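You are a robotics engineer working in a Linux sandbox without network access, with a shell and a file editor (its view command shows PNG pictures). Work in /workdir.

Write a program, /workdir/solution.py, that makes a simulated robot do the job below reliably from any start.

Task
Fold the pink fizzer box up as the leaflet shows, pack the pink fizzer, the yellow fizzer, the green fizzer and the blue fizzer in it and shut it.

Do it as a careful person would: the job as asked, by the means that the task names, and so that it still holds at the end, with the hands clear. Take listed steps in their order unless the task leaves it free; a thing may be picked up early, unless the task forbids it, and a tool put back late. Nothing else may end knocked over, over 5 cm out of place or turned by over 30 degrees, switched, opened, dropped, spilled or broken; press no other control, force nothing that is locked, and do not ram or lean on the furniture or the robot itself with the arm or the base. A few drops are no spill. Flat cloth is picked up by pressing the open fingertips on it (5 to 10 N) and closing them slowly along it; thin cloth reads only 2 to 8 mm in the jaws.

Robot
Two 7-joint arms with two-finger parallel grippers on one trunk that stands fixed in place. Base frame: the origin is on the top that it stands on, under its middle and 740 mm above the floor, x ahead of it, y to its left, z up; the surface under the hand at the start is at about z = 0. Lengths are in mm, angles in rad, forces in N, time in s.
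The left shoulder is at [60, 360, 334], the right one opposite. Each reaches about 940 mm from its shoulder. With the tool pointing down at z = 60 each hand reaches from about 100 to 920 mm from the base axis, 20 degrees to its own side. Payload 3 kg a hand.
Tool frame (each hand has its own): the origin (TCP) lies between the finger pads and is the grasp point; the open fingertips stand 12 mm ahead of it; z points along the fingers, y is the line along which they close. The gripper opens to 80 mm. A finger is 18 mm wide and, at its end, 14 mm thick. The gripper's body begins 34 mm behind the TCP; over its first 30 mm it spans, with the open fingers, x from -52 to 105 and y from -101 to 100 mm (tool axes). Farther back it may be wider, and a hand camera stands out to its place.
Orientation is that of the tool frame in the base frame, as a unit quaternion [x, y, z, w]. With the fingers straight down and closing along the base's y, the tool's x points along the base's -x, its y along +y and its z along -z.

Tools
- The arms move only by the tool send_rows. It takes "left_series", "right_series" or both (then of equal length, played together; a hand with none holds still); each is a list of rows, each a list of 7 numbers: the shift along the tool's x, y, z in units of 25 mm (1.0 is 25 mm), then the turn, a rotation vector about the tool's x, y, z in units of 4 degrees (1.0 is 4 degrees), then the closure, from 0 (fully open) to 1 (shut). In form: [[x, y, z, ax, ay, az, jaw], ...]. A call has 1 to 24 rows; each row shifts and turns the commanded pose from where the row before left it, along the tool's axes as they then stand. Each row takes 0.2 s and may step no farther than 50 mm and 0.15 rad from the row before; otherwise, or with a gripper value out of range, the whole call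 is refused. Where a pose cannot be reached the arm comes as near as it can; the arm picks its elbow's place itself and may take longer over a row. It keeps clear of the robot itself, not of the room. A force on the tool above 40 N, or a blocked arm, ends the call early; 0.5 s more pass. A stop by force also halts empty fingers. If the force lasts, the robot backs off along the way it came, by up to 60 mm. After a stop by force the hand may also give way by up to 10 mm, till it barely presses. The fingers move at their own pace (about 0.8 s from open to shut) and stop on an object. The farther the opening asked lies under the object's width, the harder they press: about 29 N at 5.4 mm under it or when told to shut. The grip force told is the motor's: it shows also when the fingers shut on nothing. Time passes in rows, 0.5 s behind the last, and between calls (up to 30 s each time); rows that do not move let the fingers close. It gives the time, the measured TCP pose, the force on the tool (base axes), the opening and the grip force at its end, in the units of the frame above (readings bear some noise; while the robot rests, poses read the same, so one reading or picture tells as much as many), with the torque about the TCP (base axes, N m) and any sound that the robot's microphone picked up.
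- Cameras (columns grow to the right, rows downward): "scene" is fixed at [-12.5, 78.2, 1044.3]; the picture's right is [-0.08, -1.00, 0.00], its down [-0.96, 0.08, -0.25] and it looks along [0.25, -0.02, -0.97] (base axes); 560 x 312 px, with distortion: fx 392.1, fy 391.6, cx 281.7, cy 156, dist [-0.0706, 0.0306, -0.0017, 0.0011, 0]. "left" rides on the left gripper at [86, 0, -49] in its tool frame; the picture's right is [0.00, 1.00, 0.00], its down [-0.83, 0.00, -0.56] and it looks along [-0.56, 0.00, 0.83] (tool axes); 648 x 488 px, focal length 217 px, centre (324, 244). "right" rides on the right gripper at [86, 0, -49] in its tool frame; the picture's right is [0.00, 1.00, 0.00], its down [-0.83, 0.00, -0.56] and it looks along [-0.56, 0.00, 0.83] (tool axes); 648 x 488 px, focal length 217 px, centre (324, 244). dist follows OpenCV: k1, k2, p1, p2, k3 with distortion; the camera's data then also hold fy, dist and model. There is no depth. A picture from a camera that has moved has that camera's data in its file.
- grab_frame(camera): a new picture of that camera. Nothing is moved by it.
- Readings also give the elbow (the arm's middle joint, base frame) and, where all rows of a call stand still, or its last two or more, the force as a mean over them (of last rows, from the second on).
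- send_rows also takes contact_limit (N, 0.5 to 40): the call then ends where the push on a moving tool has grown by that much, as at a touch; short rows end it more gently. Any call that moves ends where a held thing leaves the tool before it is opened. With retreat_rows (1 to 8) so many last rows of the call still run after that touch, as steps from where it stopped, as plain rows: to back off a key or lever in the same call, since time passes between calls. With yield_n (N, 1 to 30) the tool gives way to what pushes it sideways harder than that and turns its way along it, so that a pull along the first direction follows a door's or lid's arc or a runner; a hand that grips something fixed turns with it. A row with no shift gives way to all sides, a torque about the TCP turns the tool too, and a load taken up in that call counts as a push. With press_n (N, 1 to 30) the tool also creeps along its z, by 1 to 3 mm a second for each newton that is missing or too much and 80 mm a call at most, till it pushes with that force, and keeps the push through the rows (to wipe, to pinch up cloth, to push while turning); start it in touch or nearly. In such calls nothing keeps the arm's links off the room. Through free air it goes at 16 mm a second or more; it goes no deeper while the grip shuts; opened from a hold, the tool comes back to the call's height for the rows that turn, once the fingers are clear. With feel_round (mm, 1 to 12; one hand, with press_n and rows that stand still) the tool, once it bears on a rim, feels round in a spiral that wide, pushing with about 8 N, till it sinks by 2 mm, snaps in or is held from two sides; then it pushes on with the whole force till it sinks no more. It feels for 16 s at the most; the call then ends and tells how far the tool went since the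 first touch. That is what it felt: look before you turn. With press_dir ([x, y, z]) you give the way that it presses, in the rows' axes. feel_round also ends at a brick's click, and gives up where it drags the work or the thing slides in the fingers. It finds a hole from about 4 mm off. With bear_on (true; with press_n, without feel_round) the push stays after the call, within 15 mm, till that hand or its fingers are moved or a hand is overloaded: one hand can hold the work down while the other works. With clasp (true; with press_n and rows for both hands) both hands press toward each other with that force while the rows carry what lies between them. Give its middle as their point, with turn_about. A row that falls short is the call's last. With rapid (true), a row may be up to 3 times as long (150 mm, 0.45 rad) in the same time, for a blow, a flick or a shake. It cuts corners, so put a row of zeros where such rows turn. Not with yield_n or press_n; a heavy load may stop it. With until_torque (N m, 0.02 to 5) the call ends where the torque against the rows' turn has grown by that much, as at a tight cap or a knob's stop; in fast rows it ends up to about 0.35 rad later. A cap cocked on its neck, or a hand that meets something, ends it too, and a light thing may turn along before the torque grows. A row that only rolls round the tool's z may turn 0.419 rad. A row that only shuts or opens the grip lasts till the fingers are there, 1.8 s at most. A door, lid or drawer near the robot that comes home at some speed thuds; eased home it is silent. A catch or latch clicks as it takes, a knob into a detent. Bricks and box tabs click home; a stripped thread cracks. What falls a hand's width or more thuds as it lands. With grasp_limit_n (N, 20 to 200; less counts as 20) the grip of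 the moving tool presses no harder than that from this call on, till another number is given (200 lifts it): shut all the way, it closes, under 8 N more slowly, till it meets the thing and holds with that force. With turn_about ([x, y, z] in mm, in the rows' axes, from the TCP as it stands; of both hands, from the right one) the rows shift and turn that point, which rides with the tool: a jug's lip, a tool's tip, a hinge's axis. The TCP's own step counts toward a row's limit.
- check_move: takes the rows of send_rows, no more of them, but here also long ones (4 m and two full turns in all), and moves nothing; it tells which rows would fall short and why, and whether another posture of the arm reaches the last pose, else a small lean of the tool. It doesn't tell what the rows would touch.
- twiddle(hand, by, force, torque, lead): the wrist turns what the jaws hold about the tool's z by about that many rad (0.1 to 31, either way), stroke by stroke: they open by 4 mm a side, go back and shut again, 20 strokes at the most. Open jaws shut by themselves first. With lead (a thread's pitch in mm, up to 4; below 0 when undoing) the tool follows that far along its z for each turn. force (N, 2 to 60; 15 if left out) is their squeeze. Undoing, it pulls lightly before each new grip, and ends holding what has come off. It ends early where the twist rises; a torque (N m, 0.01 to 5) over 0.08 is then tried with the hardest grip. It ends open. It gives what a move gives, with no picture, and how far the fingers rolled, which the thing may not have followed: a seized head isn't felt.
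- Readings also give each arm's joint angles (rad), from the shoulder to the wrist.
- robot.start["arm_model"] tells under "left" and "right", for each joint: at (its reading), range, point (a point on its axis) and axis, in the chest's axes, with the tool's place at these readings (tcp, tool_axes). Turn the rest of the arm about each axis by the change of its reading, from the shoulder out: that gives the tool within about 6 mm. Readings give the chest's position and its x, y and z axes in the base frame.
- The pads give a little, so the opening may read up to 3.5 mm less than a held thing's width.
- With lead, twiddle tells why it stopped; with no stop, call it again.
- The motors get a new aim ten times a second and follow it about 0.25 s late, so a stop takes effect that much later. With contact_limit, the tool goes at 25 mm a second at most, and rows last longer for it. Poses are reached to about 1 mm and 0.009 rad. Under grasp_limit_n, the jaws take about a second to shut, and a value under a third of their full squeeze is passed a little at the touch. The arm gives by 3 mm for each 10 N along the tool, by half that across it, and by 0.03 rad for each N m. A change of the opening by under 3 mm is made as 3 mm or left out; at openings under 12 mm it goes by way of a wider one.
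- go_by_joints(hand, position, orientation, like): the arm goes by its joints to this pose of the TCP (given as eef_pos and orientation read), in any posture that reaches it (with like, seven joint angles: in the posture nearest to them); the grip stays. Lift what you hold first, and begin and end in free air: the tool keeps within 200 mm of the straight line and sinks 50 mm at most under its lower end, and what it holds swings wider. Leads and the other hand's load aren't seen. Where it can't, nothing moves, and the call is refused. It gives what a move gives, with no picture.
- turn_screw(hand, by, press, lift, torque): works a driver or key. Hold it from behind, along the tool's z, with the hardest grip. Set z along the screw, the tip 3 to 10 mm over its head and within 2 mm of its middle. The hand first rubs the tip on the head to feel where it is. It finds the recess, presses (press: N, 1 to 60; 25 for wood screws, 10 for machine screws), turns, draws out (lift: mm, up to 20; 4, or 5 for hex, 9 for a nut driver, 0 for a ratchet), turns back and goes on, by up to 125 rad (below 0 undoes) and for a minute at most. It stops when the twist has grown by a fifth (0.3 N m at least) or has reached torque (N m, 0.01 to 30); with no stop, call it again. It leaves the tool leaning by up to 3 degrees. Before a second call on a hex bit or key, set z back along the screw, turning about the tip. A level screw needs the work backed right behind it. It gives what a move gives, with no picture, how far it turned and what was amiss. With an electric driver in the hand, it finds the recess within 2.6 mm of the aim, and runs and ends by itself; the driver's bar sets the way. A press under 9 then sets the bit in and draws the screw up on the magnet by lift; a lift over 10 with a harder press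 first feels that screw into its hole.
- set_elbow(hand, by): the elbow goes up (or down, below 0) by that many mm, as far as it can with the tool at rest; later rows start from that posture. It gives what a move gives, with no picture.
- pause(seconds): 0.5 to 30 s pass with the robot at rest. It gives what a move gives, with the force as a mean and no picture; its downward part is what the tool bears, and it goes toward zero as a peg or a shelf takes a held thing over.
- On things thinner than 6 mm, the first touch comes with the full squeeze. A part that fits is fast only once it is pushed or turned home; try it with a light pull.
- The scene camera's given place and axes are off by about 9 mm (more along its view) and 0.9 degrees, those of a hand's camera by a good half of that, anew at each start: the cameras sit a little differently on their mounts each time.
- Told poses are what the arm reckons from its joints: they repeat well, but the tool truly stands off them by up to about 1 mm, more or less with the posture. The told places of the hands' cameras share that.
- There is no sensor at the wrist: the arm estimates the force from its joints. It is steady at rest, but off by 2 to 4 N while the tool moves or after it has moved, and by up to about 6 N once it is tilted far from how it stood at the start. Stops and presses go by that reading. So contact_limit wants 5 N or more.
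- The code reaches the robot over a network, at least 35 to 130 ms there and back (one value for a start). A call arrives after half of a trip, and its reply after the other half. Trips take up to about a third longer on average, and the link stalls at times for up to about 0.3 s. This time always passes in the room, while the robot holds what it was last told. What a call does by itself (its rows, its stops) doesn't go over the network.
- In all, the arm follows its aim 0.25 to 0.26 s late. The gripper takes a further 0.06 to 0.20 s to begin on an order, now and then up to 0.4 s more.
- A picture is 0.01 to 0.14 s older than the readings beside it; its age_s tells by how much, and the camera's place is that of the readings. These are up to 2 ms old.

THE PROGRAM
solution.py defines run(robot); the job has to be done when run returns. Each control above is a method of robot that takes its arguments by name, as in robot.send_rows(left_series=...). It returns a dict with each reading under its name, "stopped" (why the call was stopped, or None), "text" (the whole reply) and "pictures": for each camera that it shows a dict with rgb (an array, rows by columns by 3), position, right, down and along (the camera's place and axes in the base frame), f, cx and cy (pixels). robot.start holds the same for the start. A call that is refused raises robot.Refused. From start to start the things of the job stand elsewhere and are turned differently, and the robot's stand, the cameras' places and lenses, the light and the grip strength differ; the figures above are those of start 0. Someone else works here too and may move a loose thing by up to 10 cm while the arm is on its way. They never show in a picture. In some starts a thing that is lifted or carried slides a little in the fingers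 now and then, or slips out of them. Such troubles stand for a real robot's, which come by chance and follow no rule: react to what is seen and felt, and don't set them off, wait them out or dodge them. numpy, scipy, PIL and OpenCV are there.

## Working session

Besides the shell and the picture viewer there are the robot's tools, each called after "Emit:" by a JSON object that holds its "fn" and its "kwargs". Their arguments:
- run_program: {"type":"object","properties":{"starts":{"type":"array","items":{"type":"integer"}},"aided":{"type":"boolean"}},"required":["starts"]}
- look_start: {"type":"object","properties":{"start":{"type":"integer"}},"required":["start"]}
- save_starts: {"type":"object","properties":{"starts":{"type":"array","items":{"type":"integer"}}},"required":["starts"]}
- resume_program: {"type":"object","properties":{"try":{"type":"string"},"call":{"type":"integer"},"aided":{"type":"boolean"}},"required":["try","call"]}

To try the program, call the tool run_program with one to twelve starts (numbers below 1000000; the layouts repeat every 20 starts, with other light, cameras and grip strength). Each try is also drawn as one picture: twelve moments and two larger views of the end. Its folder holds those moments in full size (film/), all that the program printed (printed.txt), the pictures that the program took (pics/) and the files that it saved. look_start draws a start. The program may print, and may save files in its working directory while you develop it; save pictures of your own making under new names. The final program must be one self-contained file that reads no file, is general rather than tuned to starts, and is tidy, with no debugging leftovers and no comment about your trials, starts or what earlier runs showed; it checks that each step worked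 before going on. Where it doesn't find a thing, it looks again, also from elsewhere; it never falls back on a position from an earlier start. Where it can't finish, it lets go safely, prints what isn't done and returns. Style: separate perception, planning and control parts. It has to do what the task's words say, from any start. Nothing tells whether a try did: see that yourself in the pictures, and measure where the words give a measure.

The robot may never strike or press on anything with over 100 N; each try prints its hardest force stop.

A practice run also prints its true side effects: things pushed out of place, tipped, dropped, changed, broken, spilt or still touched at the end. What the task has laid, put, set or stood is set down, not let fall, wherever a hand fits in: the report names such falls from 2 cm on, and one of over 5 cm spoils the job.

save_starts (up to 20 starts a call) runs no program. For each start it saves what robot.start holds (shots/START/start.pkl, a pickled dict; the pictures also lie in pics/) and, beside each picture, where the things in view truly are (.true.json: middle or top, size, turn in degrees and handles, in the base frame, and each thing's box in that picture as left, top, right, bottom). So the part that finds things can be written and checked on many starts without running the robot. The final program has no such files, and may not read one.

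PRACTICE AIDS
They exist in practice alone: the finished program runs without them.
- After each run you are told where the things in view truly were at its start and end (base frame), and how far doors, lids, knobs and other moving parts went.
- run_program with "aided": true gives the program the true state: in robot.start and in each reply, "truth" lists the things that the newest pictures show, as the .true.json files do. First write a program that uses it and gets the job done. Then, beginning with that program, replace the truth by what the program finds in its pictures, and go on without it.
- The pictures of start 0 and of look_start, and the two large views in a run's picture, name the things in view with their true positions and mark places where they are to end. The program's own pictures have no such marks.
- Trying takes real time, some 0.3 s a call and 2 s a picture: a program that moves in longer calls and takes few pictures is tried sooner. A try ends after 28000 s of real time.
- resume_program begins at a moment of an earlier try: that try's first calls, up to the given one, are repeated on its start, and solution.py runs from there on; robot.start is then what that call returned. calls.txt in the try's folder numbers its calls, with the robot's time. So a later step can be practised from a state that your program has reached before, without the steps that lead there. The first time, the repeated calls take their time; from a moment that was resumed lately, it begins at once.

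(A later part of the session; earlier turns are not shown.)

View /workdir/w/a.png

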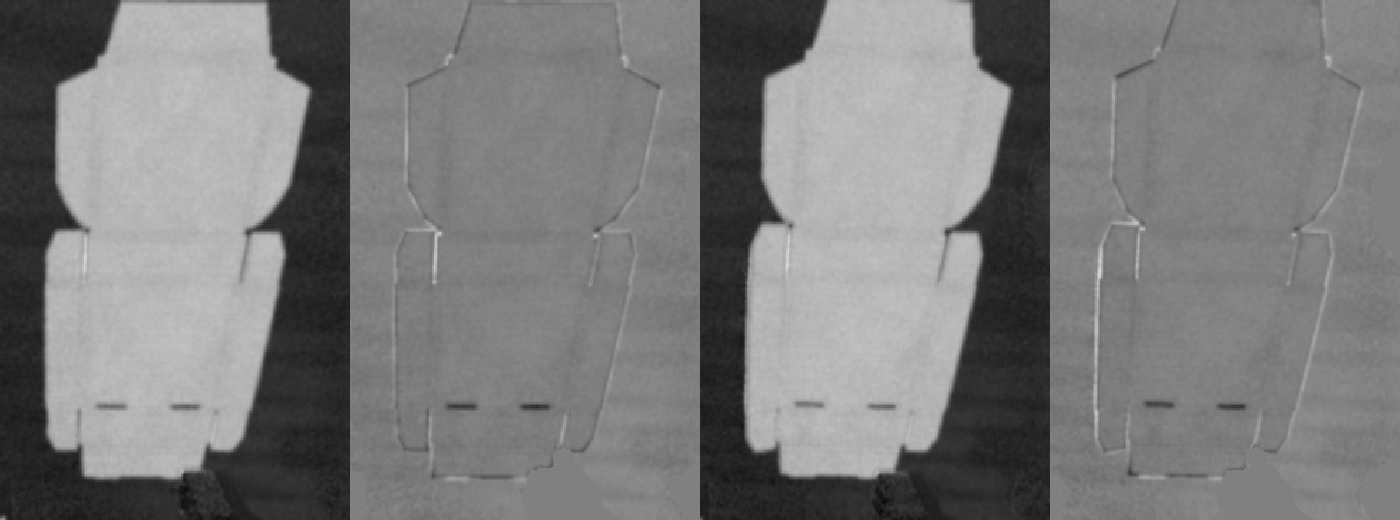

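```bash
cd /workdir; wc -l src/*; cat src/10_geometry.py
```

```text
   350 src/10_geometry.py
   437 src/20_perception.py
   360 src/30_planning.py
   172 src/40_control.py
   609 src/50_steps.py
   186 src/60_job.py
  2114 total
"""Fold the pink fizzer box, pack the four fizzers in it and shut it.

Lengths are in mm, forces in N and angles in degrees; only joint angles are in rad.
The parts of this file: geometry, perception, planning, control, the steps and the job.
"""
import itertools
import re
from collections import Counter
from contextlib import suppress
from dataclasses import dataclass, field, replace
from functools import partial

import cv2
import numpy as np
from scipy import ndimage
from scipy.optimize import least_squares
from scipy.spatial import cKDTree
from scipy.spatial.transform import Rotation

# ======================================================================================
# Geometry: poses, the robot's arms and the box's blank
# ======================================================================================

HANDS = ("left", "right")
OTHER = {"left": "right", "right": "left"}
OWN_SIDE = {"left": 1, "right": -1}
UP = np.array([0.0, 0.0, 1.0])
TIP = 12.0          # how far the fingertips stand ahead of the TCP
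FINGER = 14.0       # a fingertip's thickness
WIDE = 80.0         # the gripper's full opening


def cosd(angle):
    return np.cos(np.radians(angle))


def sind(angle):
    return np.sin(np.radians(angle))


def wrap(angle):
    return (angle + 180) % 360 - 180


def heading(azimuth):
    return np.array([cosd(azimuth), sind(azimuth), 0.0])


def turn(axis, angle):
    return cv2.Rodrigues(np.radians(angle) * np.asarray(axis, float))[0]


class Pose:
    """A frame. As an aim for a hand it may also name the gripper's opening."""

    def __init__(self, p=(0, 0, 0), R=np.eye(3), width=None):
        self.p, self.R, self.width = np.array(p, float), R, width

    def __matmul__(self, other):
        return Pose(self.apply(other.p), self.R @ other.R, other.width)

    def apply(self, points):
        return np.asarray(points, float) @ self.R.T + self.p

    def inverse(self):
        return Pose(-self.R.T @ self.p, self.R.T)

    def moved(self, x=0.0, y=0.0, z=0.0):
        return Pose(self.p + (x, y, z), self.R, self.width)

    def raised_to(self, z):
        return self.moved(z=max(0.0, z - self.p[2]))

    def opened(self, width):
        return Pose(self.p, self.R, width)


def spin_between(start, goal):
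    """The rotation vector, in rad, that turns one pose's axes into another's."""
    return Rotation.from_matrix(goal.R @ start.R.T).as_rotvec()


def on_table(x, y, yaw):
    return Pose((x, y, 0), turn(UP, yaw))


def apart(places, *others):
    """How far places (x, y, yaw) of the box are from the nearest of some others; a degree counts as 3 mm."""
    shift = np.asarray(places, float)[..., None, :] - others
    return np.hypot(np.hypot(shift[..., 0], shift[..., 1]), 3 * wrap(shift[..., 2])).min(-1)


def tool_at(point, camera=0.0, pitch=0.0, roll=0.0, width=None, touch=(0, 0, TIP)):
    """The pose that puts the tool's point `touch` at `point`, fingers down.

    The camera stands toward the azimuth `camera`; the hand leans toward its camera by
    `pitch` and toward the tool's +y by `roll`.
    """
    R = (turn(UP, camera - 180) @ turn((0, 1, 0), -pitch) @ turn((1, 0, 0), -roll)
         @ np.diag([-1.0, 1.0, -1.0]))
    return Pose(np.asarray(point, float) - R @ touch, R, width)


def _beads(link, start, end, radius, count):
    return [(link, centre, radius) for centre in np.linspace(start, end, count)]


class Arm:
    """Kinematics of one arm, and its shape as a string of spheres."""

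    UPPER, FORE, ELBOW, WRIST, REACH = 316.0, 384.0, 82.5, 88.0, 207.0
    OFFSETS = np.array([(0, 0, 0), (0, 0, 0), (0, 0, UPPER), (ELBOW, 0, 0),
                        (-ELBOW, 0, FORE), (0, 0, 0), (-WRIST, 0, REACH)])
    LINKS = (_beads(0, (0, -72, 0), (0, 72, 0), 74, 3)
             + _beads(2, (0, 0, -245), (0, 0, -80), 60, 4)
             + _beads(3, (0, -55, 0), (0, 55, 0), 60, 3)
             + _beads(4, (0, 0, -300), (0, 0, -220), 60, 3)
             + _beads(4, (0, 40, -180), (0, 40, -180), 48, 1)
             + _beads(4, (0, 75, -130), (0, 85, -60), 34, 3)
             + _beads(4, (0, 50, 0), (0, 80, 0), 52, 2)
             + _beads(5, (0, 0, 0), (-40, 0, 0), 50, 2)
             + _beads(5, (-88, 0, -36), (-88, 0, 64), 46, 4))
    HAND = (_beads(6, (0, -62, -122), (0, -62, -122), 34, 1)
            + _beads(6, (0, -72, -60), (0, 72, -60), 31, 7)
            + _beads(6, (0, -78, -80), (0, 78, -80), 26, 7)
            + _beads(6, (-38, 0, -52), (-38, 0, -72), 22, 2)
            + _beads(6, (93, 0, -60), (93, 0, -60), 22, 1)
            + _beads(6, (45, 0, -82), (70, 0, -72), 10, 3)
            + _beads(6, (0, -47, -10), (0, 47, -10), 14, 2))
    RADII = np.array([radius for _, _, radius in LINKS + HAND])

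    def __init__(self, hand, start):
        model = start["arm_model"][hand]
        self.shoulder = np.add(start["chest position"], model["point"][0])
        self.limits = np.array(model["range"], float)
        self.mirror = -OWN_SIDE[hand]
        self.signs = np.array([self.mirror, 1] * 3 + [self.mirror], float)
        self.beads = [np.reshape([centre for i, centre, _ in self.LINKS + self.HAND if i == link], (-1, 3))
                      * (1, self.mirror, 1) for link in range(7)]

    def margin(self, postures):
        """How far each posture stays from the nearest joint limit."""
        return np.minimum(postures - self.limits[:, 0], self.limits[:, 1] - postures).min(-1)

    @staticmethod
    def slack(postures):
        """How much further the elbow may bend before the robot swings it round."""
        return 2.8 - postures[..., 3]

    def frames(self, postures):
        """The origin and the axes of each link; the last origin is the TCP."""
        q = np.asarray(postures, float) * self.signs
        cos, sin = np.cos(q)[..., None], np.sin(q)[..., None]
        origin, R, frames = self.shoulder, np.zeros((*q.shape[:-1], 3, 3)) + np.eye(3), []
        for i, offset in enumerate(self.OFFSETS):
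            origin, c, s = origin + R @ offset, cos[..., i, :], sin[..., i, :]
            x, y, z = np.moveaxis(R, -1, 0)
            R = np.stack((c * x - s * z, y, s * x + c * z) if i % 2 else
                         (c * x + s * y, c * y - s * x, z), -1)
            frames.append((origin, R))
        return frames

    def spheres(self, postures):
        """The centres of the arm's spheres for each posture."""
        return np.concatenate([origin[..., None, :] + beads @ np.swapaxes(R, -1, -2)
                               for beads, (origin, R) in zip(self.beads, self.frames(postures))], -2)

    def follow(self, postures, shift, spin=np.zeros(3)):
        """The postures after the tool has shifted and turned, with the least joint motion."""
        count = 2 + int(max(np.abs(shift).max() / 50, np.abs(spin).max() / 0.25))
        frames = self.frames(postures)
        start, start_R = frames[-1]
        for part in np.r_[1:count + 1, count] / count:
            origins = np.stack([origin for origin, _ in frames], -2)
            axes = np.stack([R[..., 2 - i % 2] for i, (_, R) in enumerate(frames)], -2)
            tcp, R = frames[-1]
            jacobian = np.concatenate([np.cross(axes, tcp[:, None] - origins) / 1000, axes], -1)
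            goal_R = Rotation.from_rotvec(part * spin).as_matrix() @ start_R
            error = np.c_[(start + part * shift - tcp) / 1000, np.cross(R, goal_R, axis=1).sum(2) / 2]
            weights = np.linalg.solve(np.swapaxes(jacobian, 1, 2) @ jacobian + 1e-4 * np.eye(6),
                                      error[..., None])
            postures = postures + (jacobian @ weights)[..., 0] * self.signs
            frames = self.frames(postures)
        return postures

    def postures(self, pose, samples=120):
        """All postures that reach a pose, sampled along the last joint's range."""
        q7 = np.linspace(*self.limits[6], samples) * self.signs[6]
        tool = pose.R[:, 2]
        aside = np.outer(np.cos(q7), pose.R[:, 0]) - np.outer(np.sin(q7), pose.R[:, 1])
        axis6 = np.cross(tool, aside)
        wrist = pose.p - self.REACH * tool + self.WRIST * aside - self.shoulder
        span = np.linalg.norm(wrist, axis=1)
        ray = wrist / span[:, None]
        upper, fore = np.hypot(self.ELBOW, (self.UPPER, self.FORE))
        kinks = np.arctan2(self.ELBOW, (self.UPPER, self.FORE))

        def between(a, b, axis):
            return np.arctan2((np.cross(a, b) * axis).sum(1), (a * b).sum(1))

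        found = []
        with np.errstate(invalid="ignore"):
            q4 = kinks.sum() + np.arccos((span**2 - upper**2 - fore**2) / (2 * upper * fore))
            bend = q4 - np.arctan2(self.ELBOW + fore * np.sin(q4 - kinks[1]),
                                   self.UPPER + fore * np.cos(q4 - kinks[1]))
            along, across = ray @ tool, -(ray * aside).sum(1)
            for wrist_sign, shoulder_sign in itertools.product((1, -1), repeat=2):
                q6 = np.arctan2(across, along) + wrist_sign * np.arccos(
                    np.cos(bend) / np.hypot(along, across))
                q6 = (q6 + 1.5) % (2 * np.pi) - 1.5
                axis5 = np.outer(np.cos(q6), tool) - np.sin(q6)[:, None] * aside
                axis4 = np.cross(ray, axis5) / np.sin(bend)[:, None]
                axis3 = (np.cos(q4)[:, None] * axis5
                         - np.sin(q4)[:, None] * np.cross(axis4, axis5))
                q2 = shoulder_sign * np.arccos(axis3[:, 2])
                q1 = np.arctan2(shoulder_sign * axis3[:, 1], shoulder_sign * axis3[:, 0])
                axis2 = np.c_[-np.sin(q1), np.cos(q1), 0 * q1]
                found.append(np.c_[q1, q2, between(axis2, axis4, axis3), q4,
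                                   between(axis4, axis6, axis5), q6, q7] * self.signs)
            found = np.vstack(found)
            return found[self.margin(found) > 0]


def ring(centre, radius, step=20):
    return np.array([centre + radius * heading(azimuth) for azimuth in range(0, 360, step)])


# Surface points of the camera mast (its foot, its bar and its pole) and of the arms' columns.
TRUNK = np.vstack([ring((0, 0, z), 46) for z in (0, 20, 40)]
                  + [list(itertools.product(range(-120, 81, 10), (-23, 0, 23), (88, 105)))]
                  + [ring((15 - 0.2 * z, 0, z), 20) for z in range(105, 700, 20)]
                  + [ring((x, 360 * side, z), radius) for side in (1, -1) for x, z, radius in
                     [(36, 0, 94)] + [(60, z, 72 if z < 90 else 93) for z in range(0, 220, 30)]])

CARD = 3.0          # the card's thickness
HEIGHT = 46.0       # the folded box's height
COLOURS = ("pink", "yellow", "green", "blue")
FIZZER_RADIUS, FIZZER_HEIGHT = 22.0, 17.0
LEAFLET = 420.0, 193.0, 265.0


@dataclass(frozen=True)
class Panel:
    """A panel of the flat blank: x runs across it, y from the base toward the lid."""

    parent: str
    crease: tuple       # a point of the crease that joins it to its parent
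    azimuth: float      # the way in which it reaches out from that crease
    outline: np.ndarray

    @property
    def frame(self):
        """On the table under the crease, with x along the flat panel."""
        return on_table(*self.crease, self.azimuth)

    @property
    def length(self):
        return ((self.outline - self.crease) @ heading(self.azimuth)[:2]).max()


def _blank():
    def across(half):
        return np.array(half + [(-x, y) for x, y in half[::-1]], float)

    panels = {
        "base": Panel("", (0, 0), 0, across([(81.5, -74), (81.5, 74)])),
        "front wall": Panel("base", (0, -74), -90, across([(82, -117), (82, -74)])),
        "wall top": Panel("front wall", (0, -117), -90, across([(79, -124), (79, -117)])),
        "inner wall": Panel("wall top", (0, -124), -90, across([(78, -167), (78, -124)])),
        "back wall": Panel("base", (0, 74), 90, across([(82, 74), (82, 117)])),
        "lid": Panel("back wall", (0, 117), 90, across([(77, 117), (77, 255)])),
        "lid flap": Panel("lid", (0, 255), 90, across([(73.5, 255), (61, 291)])),
    }
    for word, sign in (("right", 1), ("left", -1)):
        side, outward = f"{word} side", 90 - 90 * sign
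        for name, parent, crease, azimuth, outline in (
            ("side", "base", (81.5, 0), outward,
             [(81.5, -71), (125, -71), (125, 71), (81.5, 71)]),
            ("front ear", side, (103, -70.7), -90,
             [(84, -128), (114, -128), (123, -109), (123, -70.7), (84, -70.7)]),
            ("back ear", side, (103, 70.7), 90,
             [(84, 70.7), (123, 70.7), (123, 102), (114, 121), (84, 121)]),
            ("lid wing", "lid", (77, 198), outward,
             [(77, 120), (96, 133), (112.5, 160), (112.5, 237), (77, 250)]),
        ):
            panels[f"{word} {name}"] = Panel(parent, (sign * crease[0], crease[1]), azimuth,
                                             (np.array(outline, float) * (sign, 1))[::sign])
    return panels


BLANK = _blank()
CREASES = tuple(name for name, panel in BLANK.items() if panel.parent)


@dataclass(frozen=True)
class Box:
    """Where the box's base lies, and how far each crease is folded."""

    x: float
    y: float
    yaw: float
    folds: dict = field(default_factory=lambda: dict.fromkeys(CREASES, 0.0))

    @property
    def frame(self):
        return on_table(self.x, self.y, self.yaw)

    @property
    def place(self):
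        return np.array([self.x, self.y, self.yaw])

    @property
    def curl(self):
        """How far the strip beyond the front wall is bent on the whole."""
        return self.folds["wall top"] + 0.86 * self.folds["inner wall"]

    def placed(self, place):
        return Box(*place, self.folds)

    def slid(self, shift):
        """The box after a shift (x, y, yaw) in its own frame."""
        return self.placed((*self.frame.apply((*shift[:2], 0))[:2], self.yaw + shift[2]))

    def folded(self, folds):
        return replace(self, folds={**self.folds, **folds})

    def holds(self, point):
        return bool((abs(self.frame.inverse().apply(point)[:2]) < BLANK["base"].outline.max(0)).all())

    def placements(self):
        """For each panel, the map from the flat blank to the base frame."""
        placed = {"base": self.frame}
        for name in CREASES:
            panel = BLANK[name]
            pivot = np.array([*panel.crease, CARD / 2])
            R = turn(heading(panel.azimuth - 90), self.folds[name])
            placed[name] = placed[panel.parent] @ Pose(pivot - R @ pivot, R)
        return placed

    def edge_points(self, spacing):
        """Points all along the panels' edges, in the base frame."""
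        points = []
        for name, placement in self.placements().items():
            corners = np.pad(BLANK[name].outline, ((0, 0), (0, 1)), constant_values=CARD / 2)
            for a, b in zip(corners, np.roll(corners, -1, 0)):
                count = int(np.linalg.norm(b - a) / spacing) + 1
                points.append(placement.apply(np.linspace(a, b, count, endpoint=False)))
        return np.vstack(points)
```

```bash
cd /workdir; head -c 29000 src/20_perception.py
```

```text
# ======================================================================================
# Perception: the box, the fizzers and what stands around them, from the hands' cameras
# ======================================================================================

PINK = np.float32([0.58, -1.0, 0.42])       # weighs a tint so that both grey and wood give zero
WARM = np.float32([1.0, 0.0, -1.0])


def blurred(image, sigma):
    return cv2.GaussianBlur(image.astype(np.float32), (0, 0), sigma)


def disc(radius):
    return cv2.getStructuringElement(cv2.MORPH_ELLIPSE, (2 * radius + 1,) * 2)


def mount_from(error):
    """A camera's true frame within its told one, from a shift and a rotation vector."""
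    return Pose(error[:3], turn(error[3:], 1.0))


class View:
    """A picture, sorted into the table's wood, the box's card and other things."""

    def __init__(self, hand, picture, mount):
        self.hand, self.focus, self.centre = hand, picture["f"], np.array([picture["cx"], picture["cy"]])
        self.told = Pose(picture["position"], np.transpose([picture[axis] for axis in ("right", "down", "along")]))
        self.camera = self.told @ mount
        self.rgb = blurred(picture["rgb"], 0.6)
        tint = self.rgb / (self.rgb.mean(2, keepdims=True) + 6)
        pink, warm = blurred(tint @ PINK, 1.2), blurred(tint @ WARM, 1.2)
        wood = (abs(pink) < 0.1) & (warm > 0.27)
        card = (pink >= 0.1) & (pink < 0.75) & (warm > 0.05)
        self.other = cv2.dilate(cv2.erode(np.uint8(~wood & ~card), disc(3)), disc(6))
        cast, warmth = np.median(np.r_[pink[wood], 0]), np.median(np.r_[warm[wood], 0.5])
        self.wood = np.float32((abs(pink - cast) < 0.075) & (warm > 0.7 * warmth))
        self.pink, self.warm = np.float32(tint @ PINK - cast), warm

    def project(self, points):
        local = self.camera.inverse().apply(points)
        return local[..., :2] / np.maximum(local[..., 2:], 5) * self.focus + self.centre

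    def sample(self, image, grid, outside=0.0):
        """What an image of this view holds at a grid of points."""
        return cv2.remap(image, self.project(grid).astype(np.float32), None, cv2.INTER_LINEAR,
                         borderValue=(outside,) * 3)


def _faces():
    """Each face of each panel: the panel's index, six corners, the normal, and its shade when upright."""
    faces = []
    for index, panel in enumerate(BLANK.values()):
        low, high = (np.pad(panel.outline, ((0, 0), (0, 1)), constant_values=z) for z in (0, CARD))
        hinges = [panel] + [other for other in BLANK.values() if BLANK.get(other.parent) is panel]
        sides = [(low, -UP, 105), (high, UP, 125)]
        for i in range(len(low)):
            normal = np.cross(low[i] - low[i - 1], UP)
            creased = any(abs(hinge.frame.inverse().apply(low[[i - 1, i]])[:, 0]).max() < 1 for hinge in hinges)
            sides.append((np.array([low[i - 1], low[i], high[i], high[i - 1]]),
                          normal / np.linalg.norm(normal), 100 if creased else 25))
        faces += [(index, np.pad(corners, ((0, 6 - len(corners)), (0, 0)), "edge"), normal, pink)
                  for corners, normal, pink in sides]
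    return [np.array(column) for column in zip(*faces)]


class Patch:
    """The part of a view around the box, to be compared with drawings of the box."""

    PANELS, CORNERS, NORMALS, SHADES = _faces()

    def __init__(self, view, boxes, grain):
        """`grain` is the size in mm that a pixel should at least have on the box."""
        points = np.vstack([shape.edge_points(60) for box in boxes for shape in (box, Box(*box.place))])
        pixels, size = view.project(points), view.pink.shape[::-1]
        self.low = (pixels.min(0) - 30).clip(0, np.subtract(size, 40)).astype(int)
        high = (pixels.max(0) + 30).clip(self.low + 40, size).astype(int)
        zoom = min(1, np.linalg.norm(points - view.camera.p, axis=1).min() / view.focus / grain)
        self.view, self.size = view, np.rint((high - self.low) * zoom).astype(int)
        self.zoom = self.size / (high - self.low)
        pink, other = (cv2.resize(np.float32(image[self.low[1]:high[1], self.low[0]:high[0]]), self.size,
                                  interpolation=cv2.INTER_AREA) for image in (view.pink, view.other))
        self.known = other < 0.5
        level = np.median(np.r_[pink[self.known & (pink > 0.14)], 0.25])
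        self.pink = blurred((pink / level).clip(-0.3, 1.5), 0.6)

    @classmethod
    def faces(cls, box):
        """The corners, normals and shades of the box's faces, the lowest first."""
        placements = box.placements().values()
        R = np.array([placement.R for placement in placements])[cls.PANELS]
        corners = (cls.CORNERS @ np.swapaxes(R, 1, 2)
                   + np.array([placement.p for placement in placements])[cls.PANELS, None])
        normals = (R @ cls.NORMALS[..., None])[..., 0]
        shades = cls.SHADES - (cls.SHADES - 100).clip(0) * normals[:, 2] ** 2
        order = np.argsort(corners[..., 2].max(1))
        return corners[order], normals[order], shades[order]

    def drawing(self, faces):
        corners, normals, shades = faces
        facing = ((self.view.camera.p - corners[:, 0]) * normals).sum(1) > 0
        pixels = (self.view.project(corners[facing]) - self.low + 0.5) * 3 * self.zoom - 0.5
        canvas = np.zeros(3 * self.size[::-1], np.uint8)
        for polygon, shade in zip(np.rint(16 * pixels).astype(np.int32), shades[facing]):
            cv2.fillConvexPoly(canvas, polygon, shade, shift=4)
        return blurred(cv2.blur(canvas, (3, 3))[1::3, 1::3], 1.0) / 100

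    def misfit(self, faces):
        """Edges count in full, whole areas less: their shade depends on the light."""
        difference = (self.drawing(faces) - self.pink) * self.known
        return (difference - 0.65 * cv2.blur(difference, (11, 11)))[self.known]


def misfit(patches, box):
    faces = Patch.faces(box)
    return np.concatenate([patch.misfit(faces) for patch in patches])


def descend(residuals, values, steps, rounds):
    """Gauss-Newton descent with differences over these steps."""
    errors = residuals(values)
    for sign in (-1) ** np.arange(rounds):
        slopes = np.array([sign * (residuals(values + sign * step) - errors) for step in np.diag(steps)])
        move = -steps * np.linalg.solve(slopes @ slopes.T + 0.01 * np.eye(len(steps)), slopes @ errors)
        trials = [(values + part * move, residuals(values + part * move)) for part in (0.5, 1, 2, 4)]
        values, errors = min([(values, errors)] + trials, key=lambda trial: trial[1] @ trial[1])
    return values


def calibrate(views, box):
    """The blank's place and the cameras' mounts that best explain views from several sides."""
    spread, points, sights = np.array([3.0] * 3 + [0.35] * 3), box.edge_points(20), []
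    for view in views:
        def unlike(error):
            view.camera = view.told @ mount_from(error)
            return np.r_[misfit([patch], box), np.float32(0.1 * error / spread)]

        error = 0 * spread
        for grain in (5, 1.5):
            patch = Patch(view, [box], grain)
            error = descend(unlike, error, 0.3 * grain * spread * (1, 1, 2, 1, 1, 2), 5)
        unlike(error)
        seen = points[view.sample(view.other, points[None], 1)[0] == 0]
        sights.append((view, box.frame.inverse().apply(seen), view.project(seen)))

    def mounts(values):
        return dict(zip(HANDS, map(mount_from, values[3:].reshape(2, 6) * spread)))

    def offsets(values):
        for view in views:
            view.camera = view.told @ mounts(values)[view.hand]
        return np.concatenate([values[3:]] + [(view.project(on_table(*values[:3]).apply(seen)) - pixels).ravel()
                                              for view, seen, pixels in sights])

    values = least_squares(offsets, np.r_[box.place, np.zeros(12)]).x
    offsets(values)
    return box.placed(values[:3]), mounts(values)


class Ground:
    """Maps of the table seen from above, with x along their first axis."""

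    LOW, HIGH = np.array([-100, -750]), np.array([900, 850])

    def __init__(self, cell):
        self.cell = cell
        self.grid = np.dstack(np.meshgrid(*map(np.arange, self.LOW, self.HIGH, (cell, cell)), 0.0, indexing="ij"))

    def wood(self, views, height=0.0):
        """Where some view sees the bare table through a cell at this height."""
        return np.max([view.sample(view.wood, self.grid + height * UP) for view in views], 0)

    def match(self, layers, yaws, bias=0.0):
        """The place at which a pattern scores best, and that score.

        Each layer is a map and the pattern's points that are to lie on its high values.
        """
        rows, columns = self.grid.shape[:2]
        reach, best = 320 // self.cell, (-np.inf, None)
        layers = [(np.pad(np.float32(image), reach), np.array(points)) for image, points in layers]
        for yaw in yaws:
            score = sum(image[i:i + rows, j:j + columns] for image, points in layers for i, j in
                        np.rint(points[:, :2] @ turn(UP, -yaw)[:2, :2] / self.cell).astype(int) + reach)
            score = score / sum(len(points) for _, points in layers) + bias
            if score.max() > best[0]:
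                best = score.max(), (*self.grid.reshape(-1, 3)[score.argmax(), :2], yaw)
        return best[::-1]


def search_box(views, box, yaws):
    """The box at the place where its panels lie on pink, with wood all around."""
    ground, points = Ground(8), []
    for name, placement in box.placed((0, 0, 0)).placements().items():
        corners = np.pad(BLANK[name].outline, ((0, 0), (0, 1)))
        rim = np.vstack([corners, (corners + np.roll(corners, 1, 0)) / 2])
        points.append(placement.apply(0.8 * rim + 0.2 * corners.mean(0)))
    points, edges = np.vstack(points), box.placed((0, 0, 0)).edge_points(10)
    around = ring(points.mean(0), 300, 8)
    nearest = edges[cKDTree(edges[:, :2]).query(around[:, :2])[1]]
    around = nearest + 20 * (around - nearest) / np.linalg.norm((around - nearest)[:, :2], axis=1)[:, None]
    levels, layers = np.rint(points[:, 2] / 14) * 14, [(2 * ground.wood(views) - 1, around)]
    votes = [np.dstack([(view.pink / 0.08).clip(0, 2) - 1, np.ones_like(view.pink)]) * (view.other == 0)[..., None]
             for view in views]
    for level in np.unique(levels):
        total = sum(view.sample(np.float32(vote), ground.grid + level * UP) for view, vote in zip(views, votes))
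        layers.append(((total[..., 0] + 0.02) / (total[..., 1] + 0.1), points[levels == level]))
    return box.placed(ground.match(layers, yaws)[0])


class Fit:
    """Fits the box's place and folds to some views. What they don't show stays as in a guess."""

    STEPS = np.array([0.6, 0.6, 0.25] + [{"back wall": 0.3, "lid": 0.3, "front wall": 0.6}.get(name, 1.2)
                                         for name in CREASES])

    def __init__(self, patches, guess):
        self.patches, self.guess = patches, np.r_[guess.place, [guess.folds[name] for name in CREASES]]
        self.values = self.guess

    @staticmethod
    def box_of(values):
        return Box(*values[:3], dict(zip(CREASES, values[3:])))

    @property
    def box(self):
        return self.box_of(self.values)

    def residuals(self, values):
        change = (values - self.guess)[3:]
        doubt = 0.25 * change / (1 + (change / 12) ** 2) ** 0.4
        return np.r_[misfit(self.patches, self.box_of(values)), np.float32(doubt),
                     np.float32(np.minimum(values[3:], 0))]

    def cost(self, values):
        return np.square(self.residuals(values)).sum()

    def settle(self, grain):
        folds = self.values[3:]
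        self.values = np.r_[descend(lambda place: self.residuals(np.r_[place, folds]), self.values[:3],
                                    grain * self.STEPS[:3], 4), folds]

    def refine(self, grain, rounds):
        self.values = descend(self.residuals, self.values, grain * self.STEPS, rounds)

    def sweep(self):
        """Tries each crease over its whole range, with the next panel following or not."""
        for i, name in enumerate(CREASES, 3):
            alone = np.eye(len(self.values))[i]
            onward = [0] * 3 + [BLANK[other].parent == name and BLANK[other].azimuth == BLANK[name].azimuth
                                for other in CREASES]
            self.values = min([self.values] + [self.values + (angle - self.values[i]) * way
                                               for way in np.unique([alone, alone - onward], axis=0)
                                               for angle in range(0, 113, 8)], key=self.cost)


def settled(views, guesses):
    """Rough fits of the guesses' places, the best first."""
    patches = [Patch(view, guesses, 3.5) for view in views]
    fits = [Fit(patches, guess) for guess in guesses]
    for fit in fits:
        fit.settle(6)
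    return sorted(fits, key=lambda fit: fit.cost(fit.values))


def fit_box(views, guesses):
    """The box that matches the views best, starting from the most promising guesses."""
    fits, fine = settled(views, guesses), [Patch(view, guesses, 1.2) for view in views]
    rivals = [fit for fit in fits if abs(fit.values - fits[0].values).max() > 10
              and fit.cost(fit.values) < 2 * fits[0].cost(fits[0].values)]
    fits = fits[:1] + rivals[:2]
    for fit in fits:
        for _ in range(2):
            fit.refine(3.5, 3)
            fit.sweep()
        fit.patches = fine
        fit.refine(1.5, 4)
    best = min(fits, key=lambda fit: fit.cost(fit.values))
    changed = abs(best.values - best.guess) > np.r_[0, 0, 0, 2 * Fit.STEPS[3:]]
    return Fit.box_of(np.where(changed, best.values, best.guess))


def agreement(views, box):
    """The share of the box's outline along which the views show pink inside and none outside."""
    confirmed = []
    for view in views:
        patch = Patch(view, [box], 2.0)
        inside = np.uint8(patch.drawing(Patch.faces(box)) > 0.5)
        outline = cv2.morphologyEx(cv2.morphologyEx(inside, cv2.MORPH_CLOSE, disc(3)), cv2.MORPH_GRADIENT, disc(1))
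        edge = (cv2.dilate(patch.pink, disc(3)) > 0.55) & (cv2.erode(patch.pink, disc(3)) < 0.45)
        confirmed += list(edge[(outline > 0) & patch.known])
    return sum(confirmed) / (len(confirmed) + 20)


TINTS = {"pink": (0.24, 0.28), "yellow": (-0.14, 0.48), "green": (-0.22, -0.05), "blue": (-0.03, -0.4)}


def find_fizzer(views, colour, grid, weights):
    """The point of a grid where a round top of this colour stands out most, and by how much."""
    scores = []
    for view in views:
        unlike = ((view.pink - TINTS[colour][0]) / 0.11) ** 2 + ((view.warm - TINTS[colour][1]) / 0.27) ** 2
        likeness, light = (view.sample(np.float32(image), grid, np.nan)
                           for image in (1 / (1 + unlike**2), view.rgb.mean(2) + 6))
        top, cell = np.log(light * (0.2 + likeness)), grid[1, 0, 0] - grid[0, 0, 0]

        def around(image, radius):
            return np.array([np.roll(image, shift, (0, 1))
                             for shift in np.rint(ring(0, radius / cell)[:, :2]).astype(int)])

        rim = np.nan_to_num(around(top, FIZZER_RADIUS - 3) - around(top, FIZZER_RADIUS + 2))
        filled = np.nan_to_num(around(likeness, 13)).mean(0)
        scores.append(np.tanh(rim / 0.15).mean(0) * (filled / 0.7).clip(0, 1) + 0.1 * rim.clip(-1, 1).mean(0))
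    score = blurred(np.max(scores, 0), 0.7) * weights
    return grid.reshape(-1, 3)[score.argmax()], score.max()


def find_tray(views, near):
    """Points of the tray's rim, or none."""
    ground = Ground(4)
    edge = np.array([point for a in np.linspace(-1, 1, 29) for b in (-1, 1) for point in ((a, b, 0), (b, a, 0))])
    wood, straight = ground.wood(views, 9), edge[12:-12:3]
    place, score = ground.match([(1 - wood, 76 * straight), (wood, 85 * straight)], range(0, 90, 3),
                                -1.0 * (np.linalg.norm(ground.grid - near, axis=2) > 160))
    return on_table(*place).apply(78 * edge + 11 * UP) if score > 0.8 else None


def find_leaflet(views):
    """Surface points of the leaflet, which stands like a tent beyond the box."""
    length, depth, height = LEAFLET
    ground = Ground(5)
    wood = ground.wood(views)
    paper = np.max([view.sample(view.rgb.mean(2) / view.rgb.mean() * view.other, ground.grid + 30 * UP)
                    for view in views], 0).clip(0, 1.2)

    def outline(outward):
        return ([(-outward, y) for y in np.linspace(10 - length / 2, length / 2 - 10, 12)]
                + [(x, side * (length / 2 + outward)) for x in range(10, 100, 20) for side in (1, -1)])

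    place, score = ground.match([(wood, outline(6)), (1 - wood, outline(-6)), (paper, outline(-11)[:12])],
                                range(-60, 61, 2))
    points = [(x * depth, y * length, height * (1 - abs(2 * x - 1)))
              for x in np.linspace(0, 1, 41) for y in np.linspace(-0.51, 0.51, 30)]
    return on_table(*place).apply(points) if score > 0.8 else None


def find_clutter(views, known):
    """Surface points of the wall behind the table, and of what lies on it beside the known things."""
    ground = Ground(6)
    wood = cv2.morphologyEx(np.uint8(ground.wood(views) > 0.5), cv2.MORPH_OPEN, disc(2))
    labels = ndimage.label(wood)[0]
    wood = np.uint8(labels == 1 + np.bincount(labels.ravel())[1:].argmax())
    table = cv2.erode(cv2.fillConvexPoly(0 * wood, cv2.convexHull(cv2.findNonZero(wood)), 1), disc(3))
    new = cKDTree(known[:, :2]).query(ground.grid[..., :2])[0] > 14
    taken = np.uint8(table & (1 - wood) & ndimage.binary_erosion(~ndimage.binary_fill_holes(~new))
                     & (ground.grid[..., 0] > 170))
    depth = ndimage.distance_transform_edt(cv2.morphologyEx(taken, cv2.MORPH_OPEN, disc(2))) * ground.cell
    heaps = (ground.grid + np.minimum(10 + depth, 60)[..., None] * UP)[depth > 0]
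    far = np.percentile((ground.grid[..., 0] * wood).max(0)[wood.any(0)], 75)
    return np.vstack([heaps, list(itertools.product([far], range(-700, 800, 25), range(0, 600, 25)))])


class Eyes:
    """What is known of the things on the table."""

    def __init__(self):
        self.mounts = dict.fromkeys(HANDS, Pose())
        self.box = self.tray_rim = self.fixed = None
        self.fizzers = {}
        self.unsure = set(COLOURS)      # the fizzers that have to be seen again

    @property
    def obstacles(self):
        tray = np.linspace(self.tray_rim, self.tray_rim.mean(0), 5, endpoint=False)
        return np.vstack([self.fixed, *tray]
                         + [ring(centre, FIZZER_RADIUS) for colour, centre in self.fizzers.items()
                            if not self.box.holds(centre)])

    def view(self, hand, picture):
        return View(hand, picture, self.mounts[hand])

    def survey(self, views):
        """Finds the flat blank, the cameras' mounts and all else. Tells whether that worked."""
        guesses = [search_box(views, Box(0, 0, 0), range(yaw, yaw + 180, 4)) for yaw in (90, 270)]
        box = settled(views, guesses)[0].box
        if agreement(views, box) < 0.4:
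            return False
        self.box, self.mounts = calibrate(views, box)
        self.fixed = find_leaflet(views)
        if self.fixed is None or agreement(views, self.box) < 0.8 or not self.find_fizzers(views):
            return False
        self.fixed = np.vstack([self.fixed, find_clutter(views, np.vstack([self.obstacles, self.box.edge_points(6)]))])
        return True

    def find_box(self, views, expected):
        """The box, which may be as expected, as it was or elsewhere, and how sure that is."""
        guesses = [expected, self.box]
        guesses += [search_box(views, box, box.yaw + np.arange(-72, 73, 4)) for box in guesses]
        box = fit_box(views, guesses)
        return box, agreement(views, box)

    def box_has_stayed(self, views):
        box = settled(views, [self.box])[0].box
        log('   stayed', box.place - self.box.place, '%.2f' % agreement(views, box))  # DEV
        return apart(box.place, self.box.place) < 7 and agreement(views, box) > 0.6

    def sight(self, views, colour):
        """Notes a fizzer's centre if the views show it, on this side of the leaflet and the clutter.

        Less evidence will do near the place in the box where it is thought to lie.
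        """
        grid = Ground(2).grid[80:380, 150:750] + (CARD + FIZZER_HEIGHT) * UP
        room = cKDTree(self.fixed[:, :2]).query(grid[..., :2], distance_upper_bound=15)[0] > 15
        weights = 1.0 * np.logical_and.accumulate(room)
        if colour in self.fizzers and self.box.holds(self.fizzers[colour]):
            weights[np.linalg.norm(grid - self.fizzers[colour], axis=2) < 18] = 1.17
        top, score = find_fizzer(views, colour, grid, weights)
        if score < 0.95 and colour in self.unsure: log('   sight', colour, top, '%.2f' % score)  # DEV
        if score > 0.92:
            self.fizzers[colour] = top - FIZZER_HEIGHT / 2 * UP
            self.unsure.discard(colour)

    def find_fizzers(self, views):
        """Notes the fizzers and the tray where the views show them. Tells whether all are known."""
        for colour in COLOURS:
            self.sight(views, colour)
        waiting = [centre for centre in self.fizzers.values() if not self.box.holds(centre)]
        rim = find_tray(views, np.median(waiting, 0)) if waiting else None
        self.tray_rim = self.tray_rim if rim is None else rim
        return not self.unsure and self.tray_rim is not None

    def move_box(self, box):
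        """Takes the box to be there now, with all that was in it."""
        for colour, centre in self.fizzers.items():
            if self.box.holds(centre):
                self.fizzers[colour] = (box.frame @ self.box.frame.inverse()).apply(centre)
        self.box = box
```

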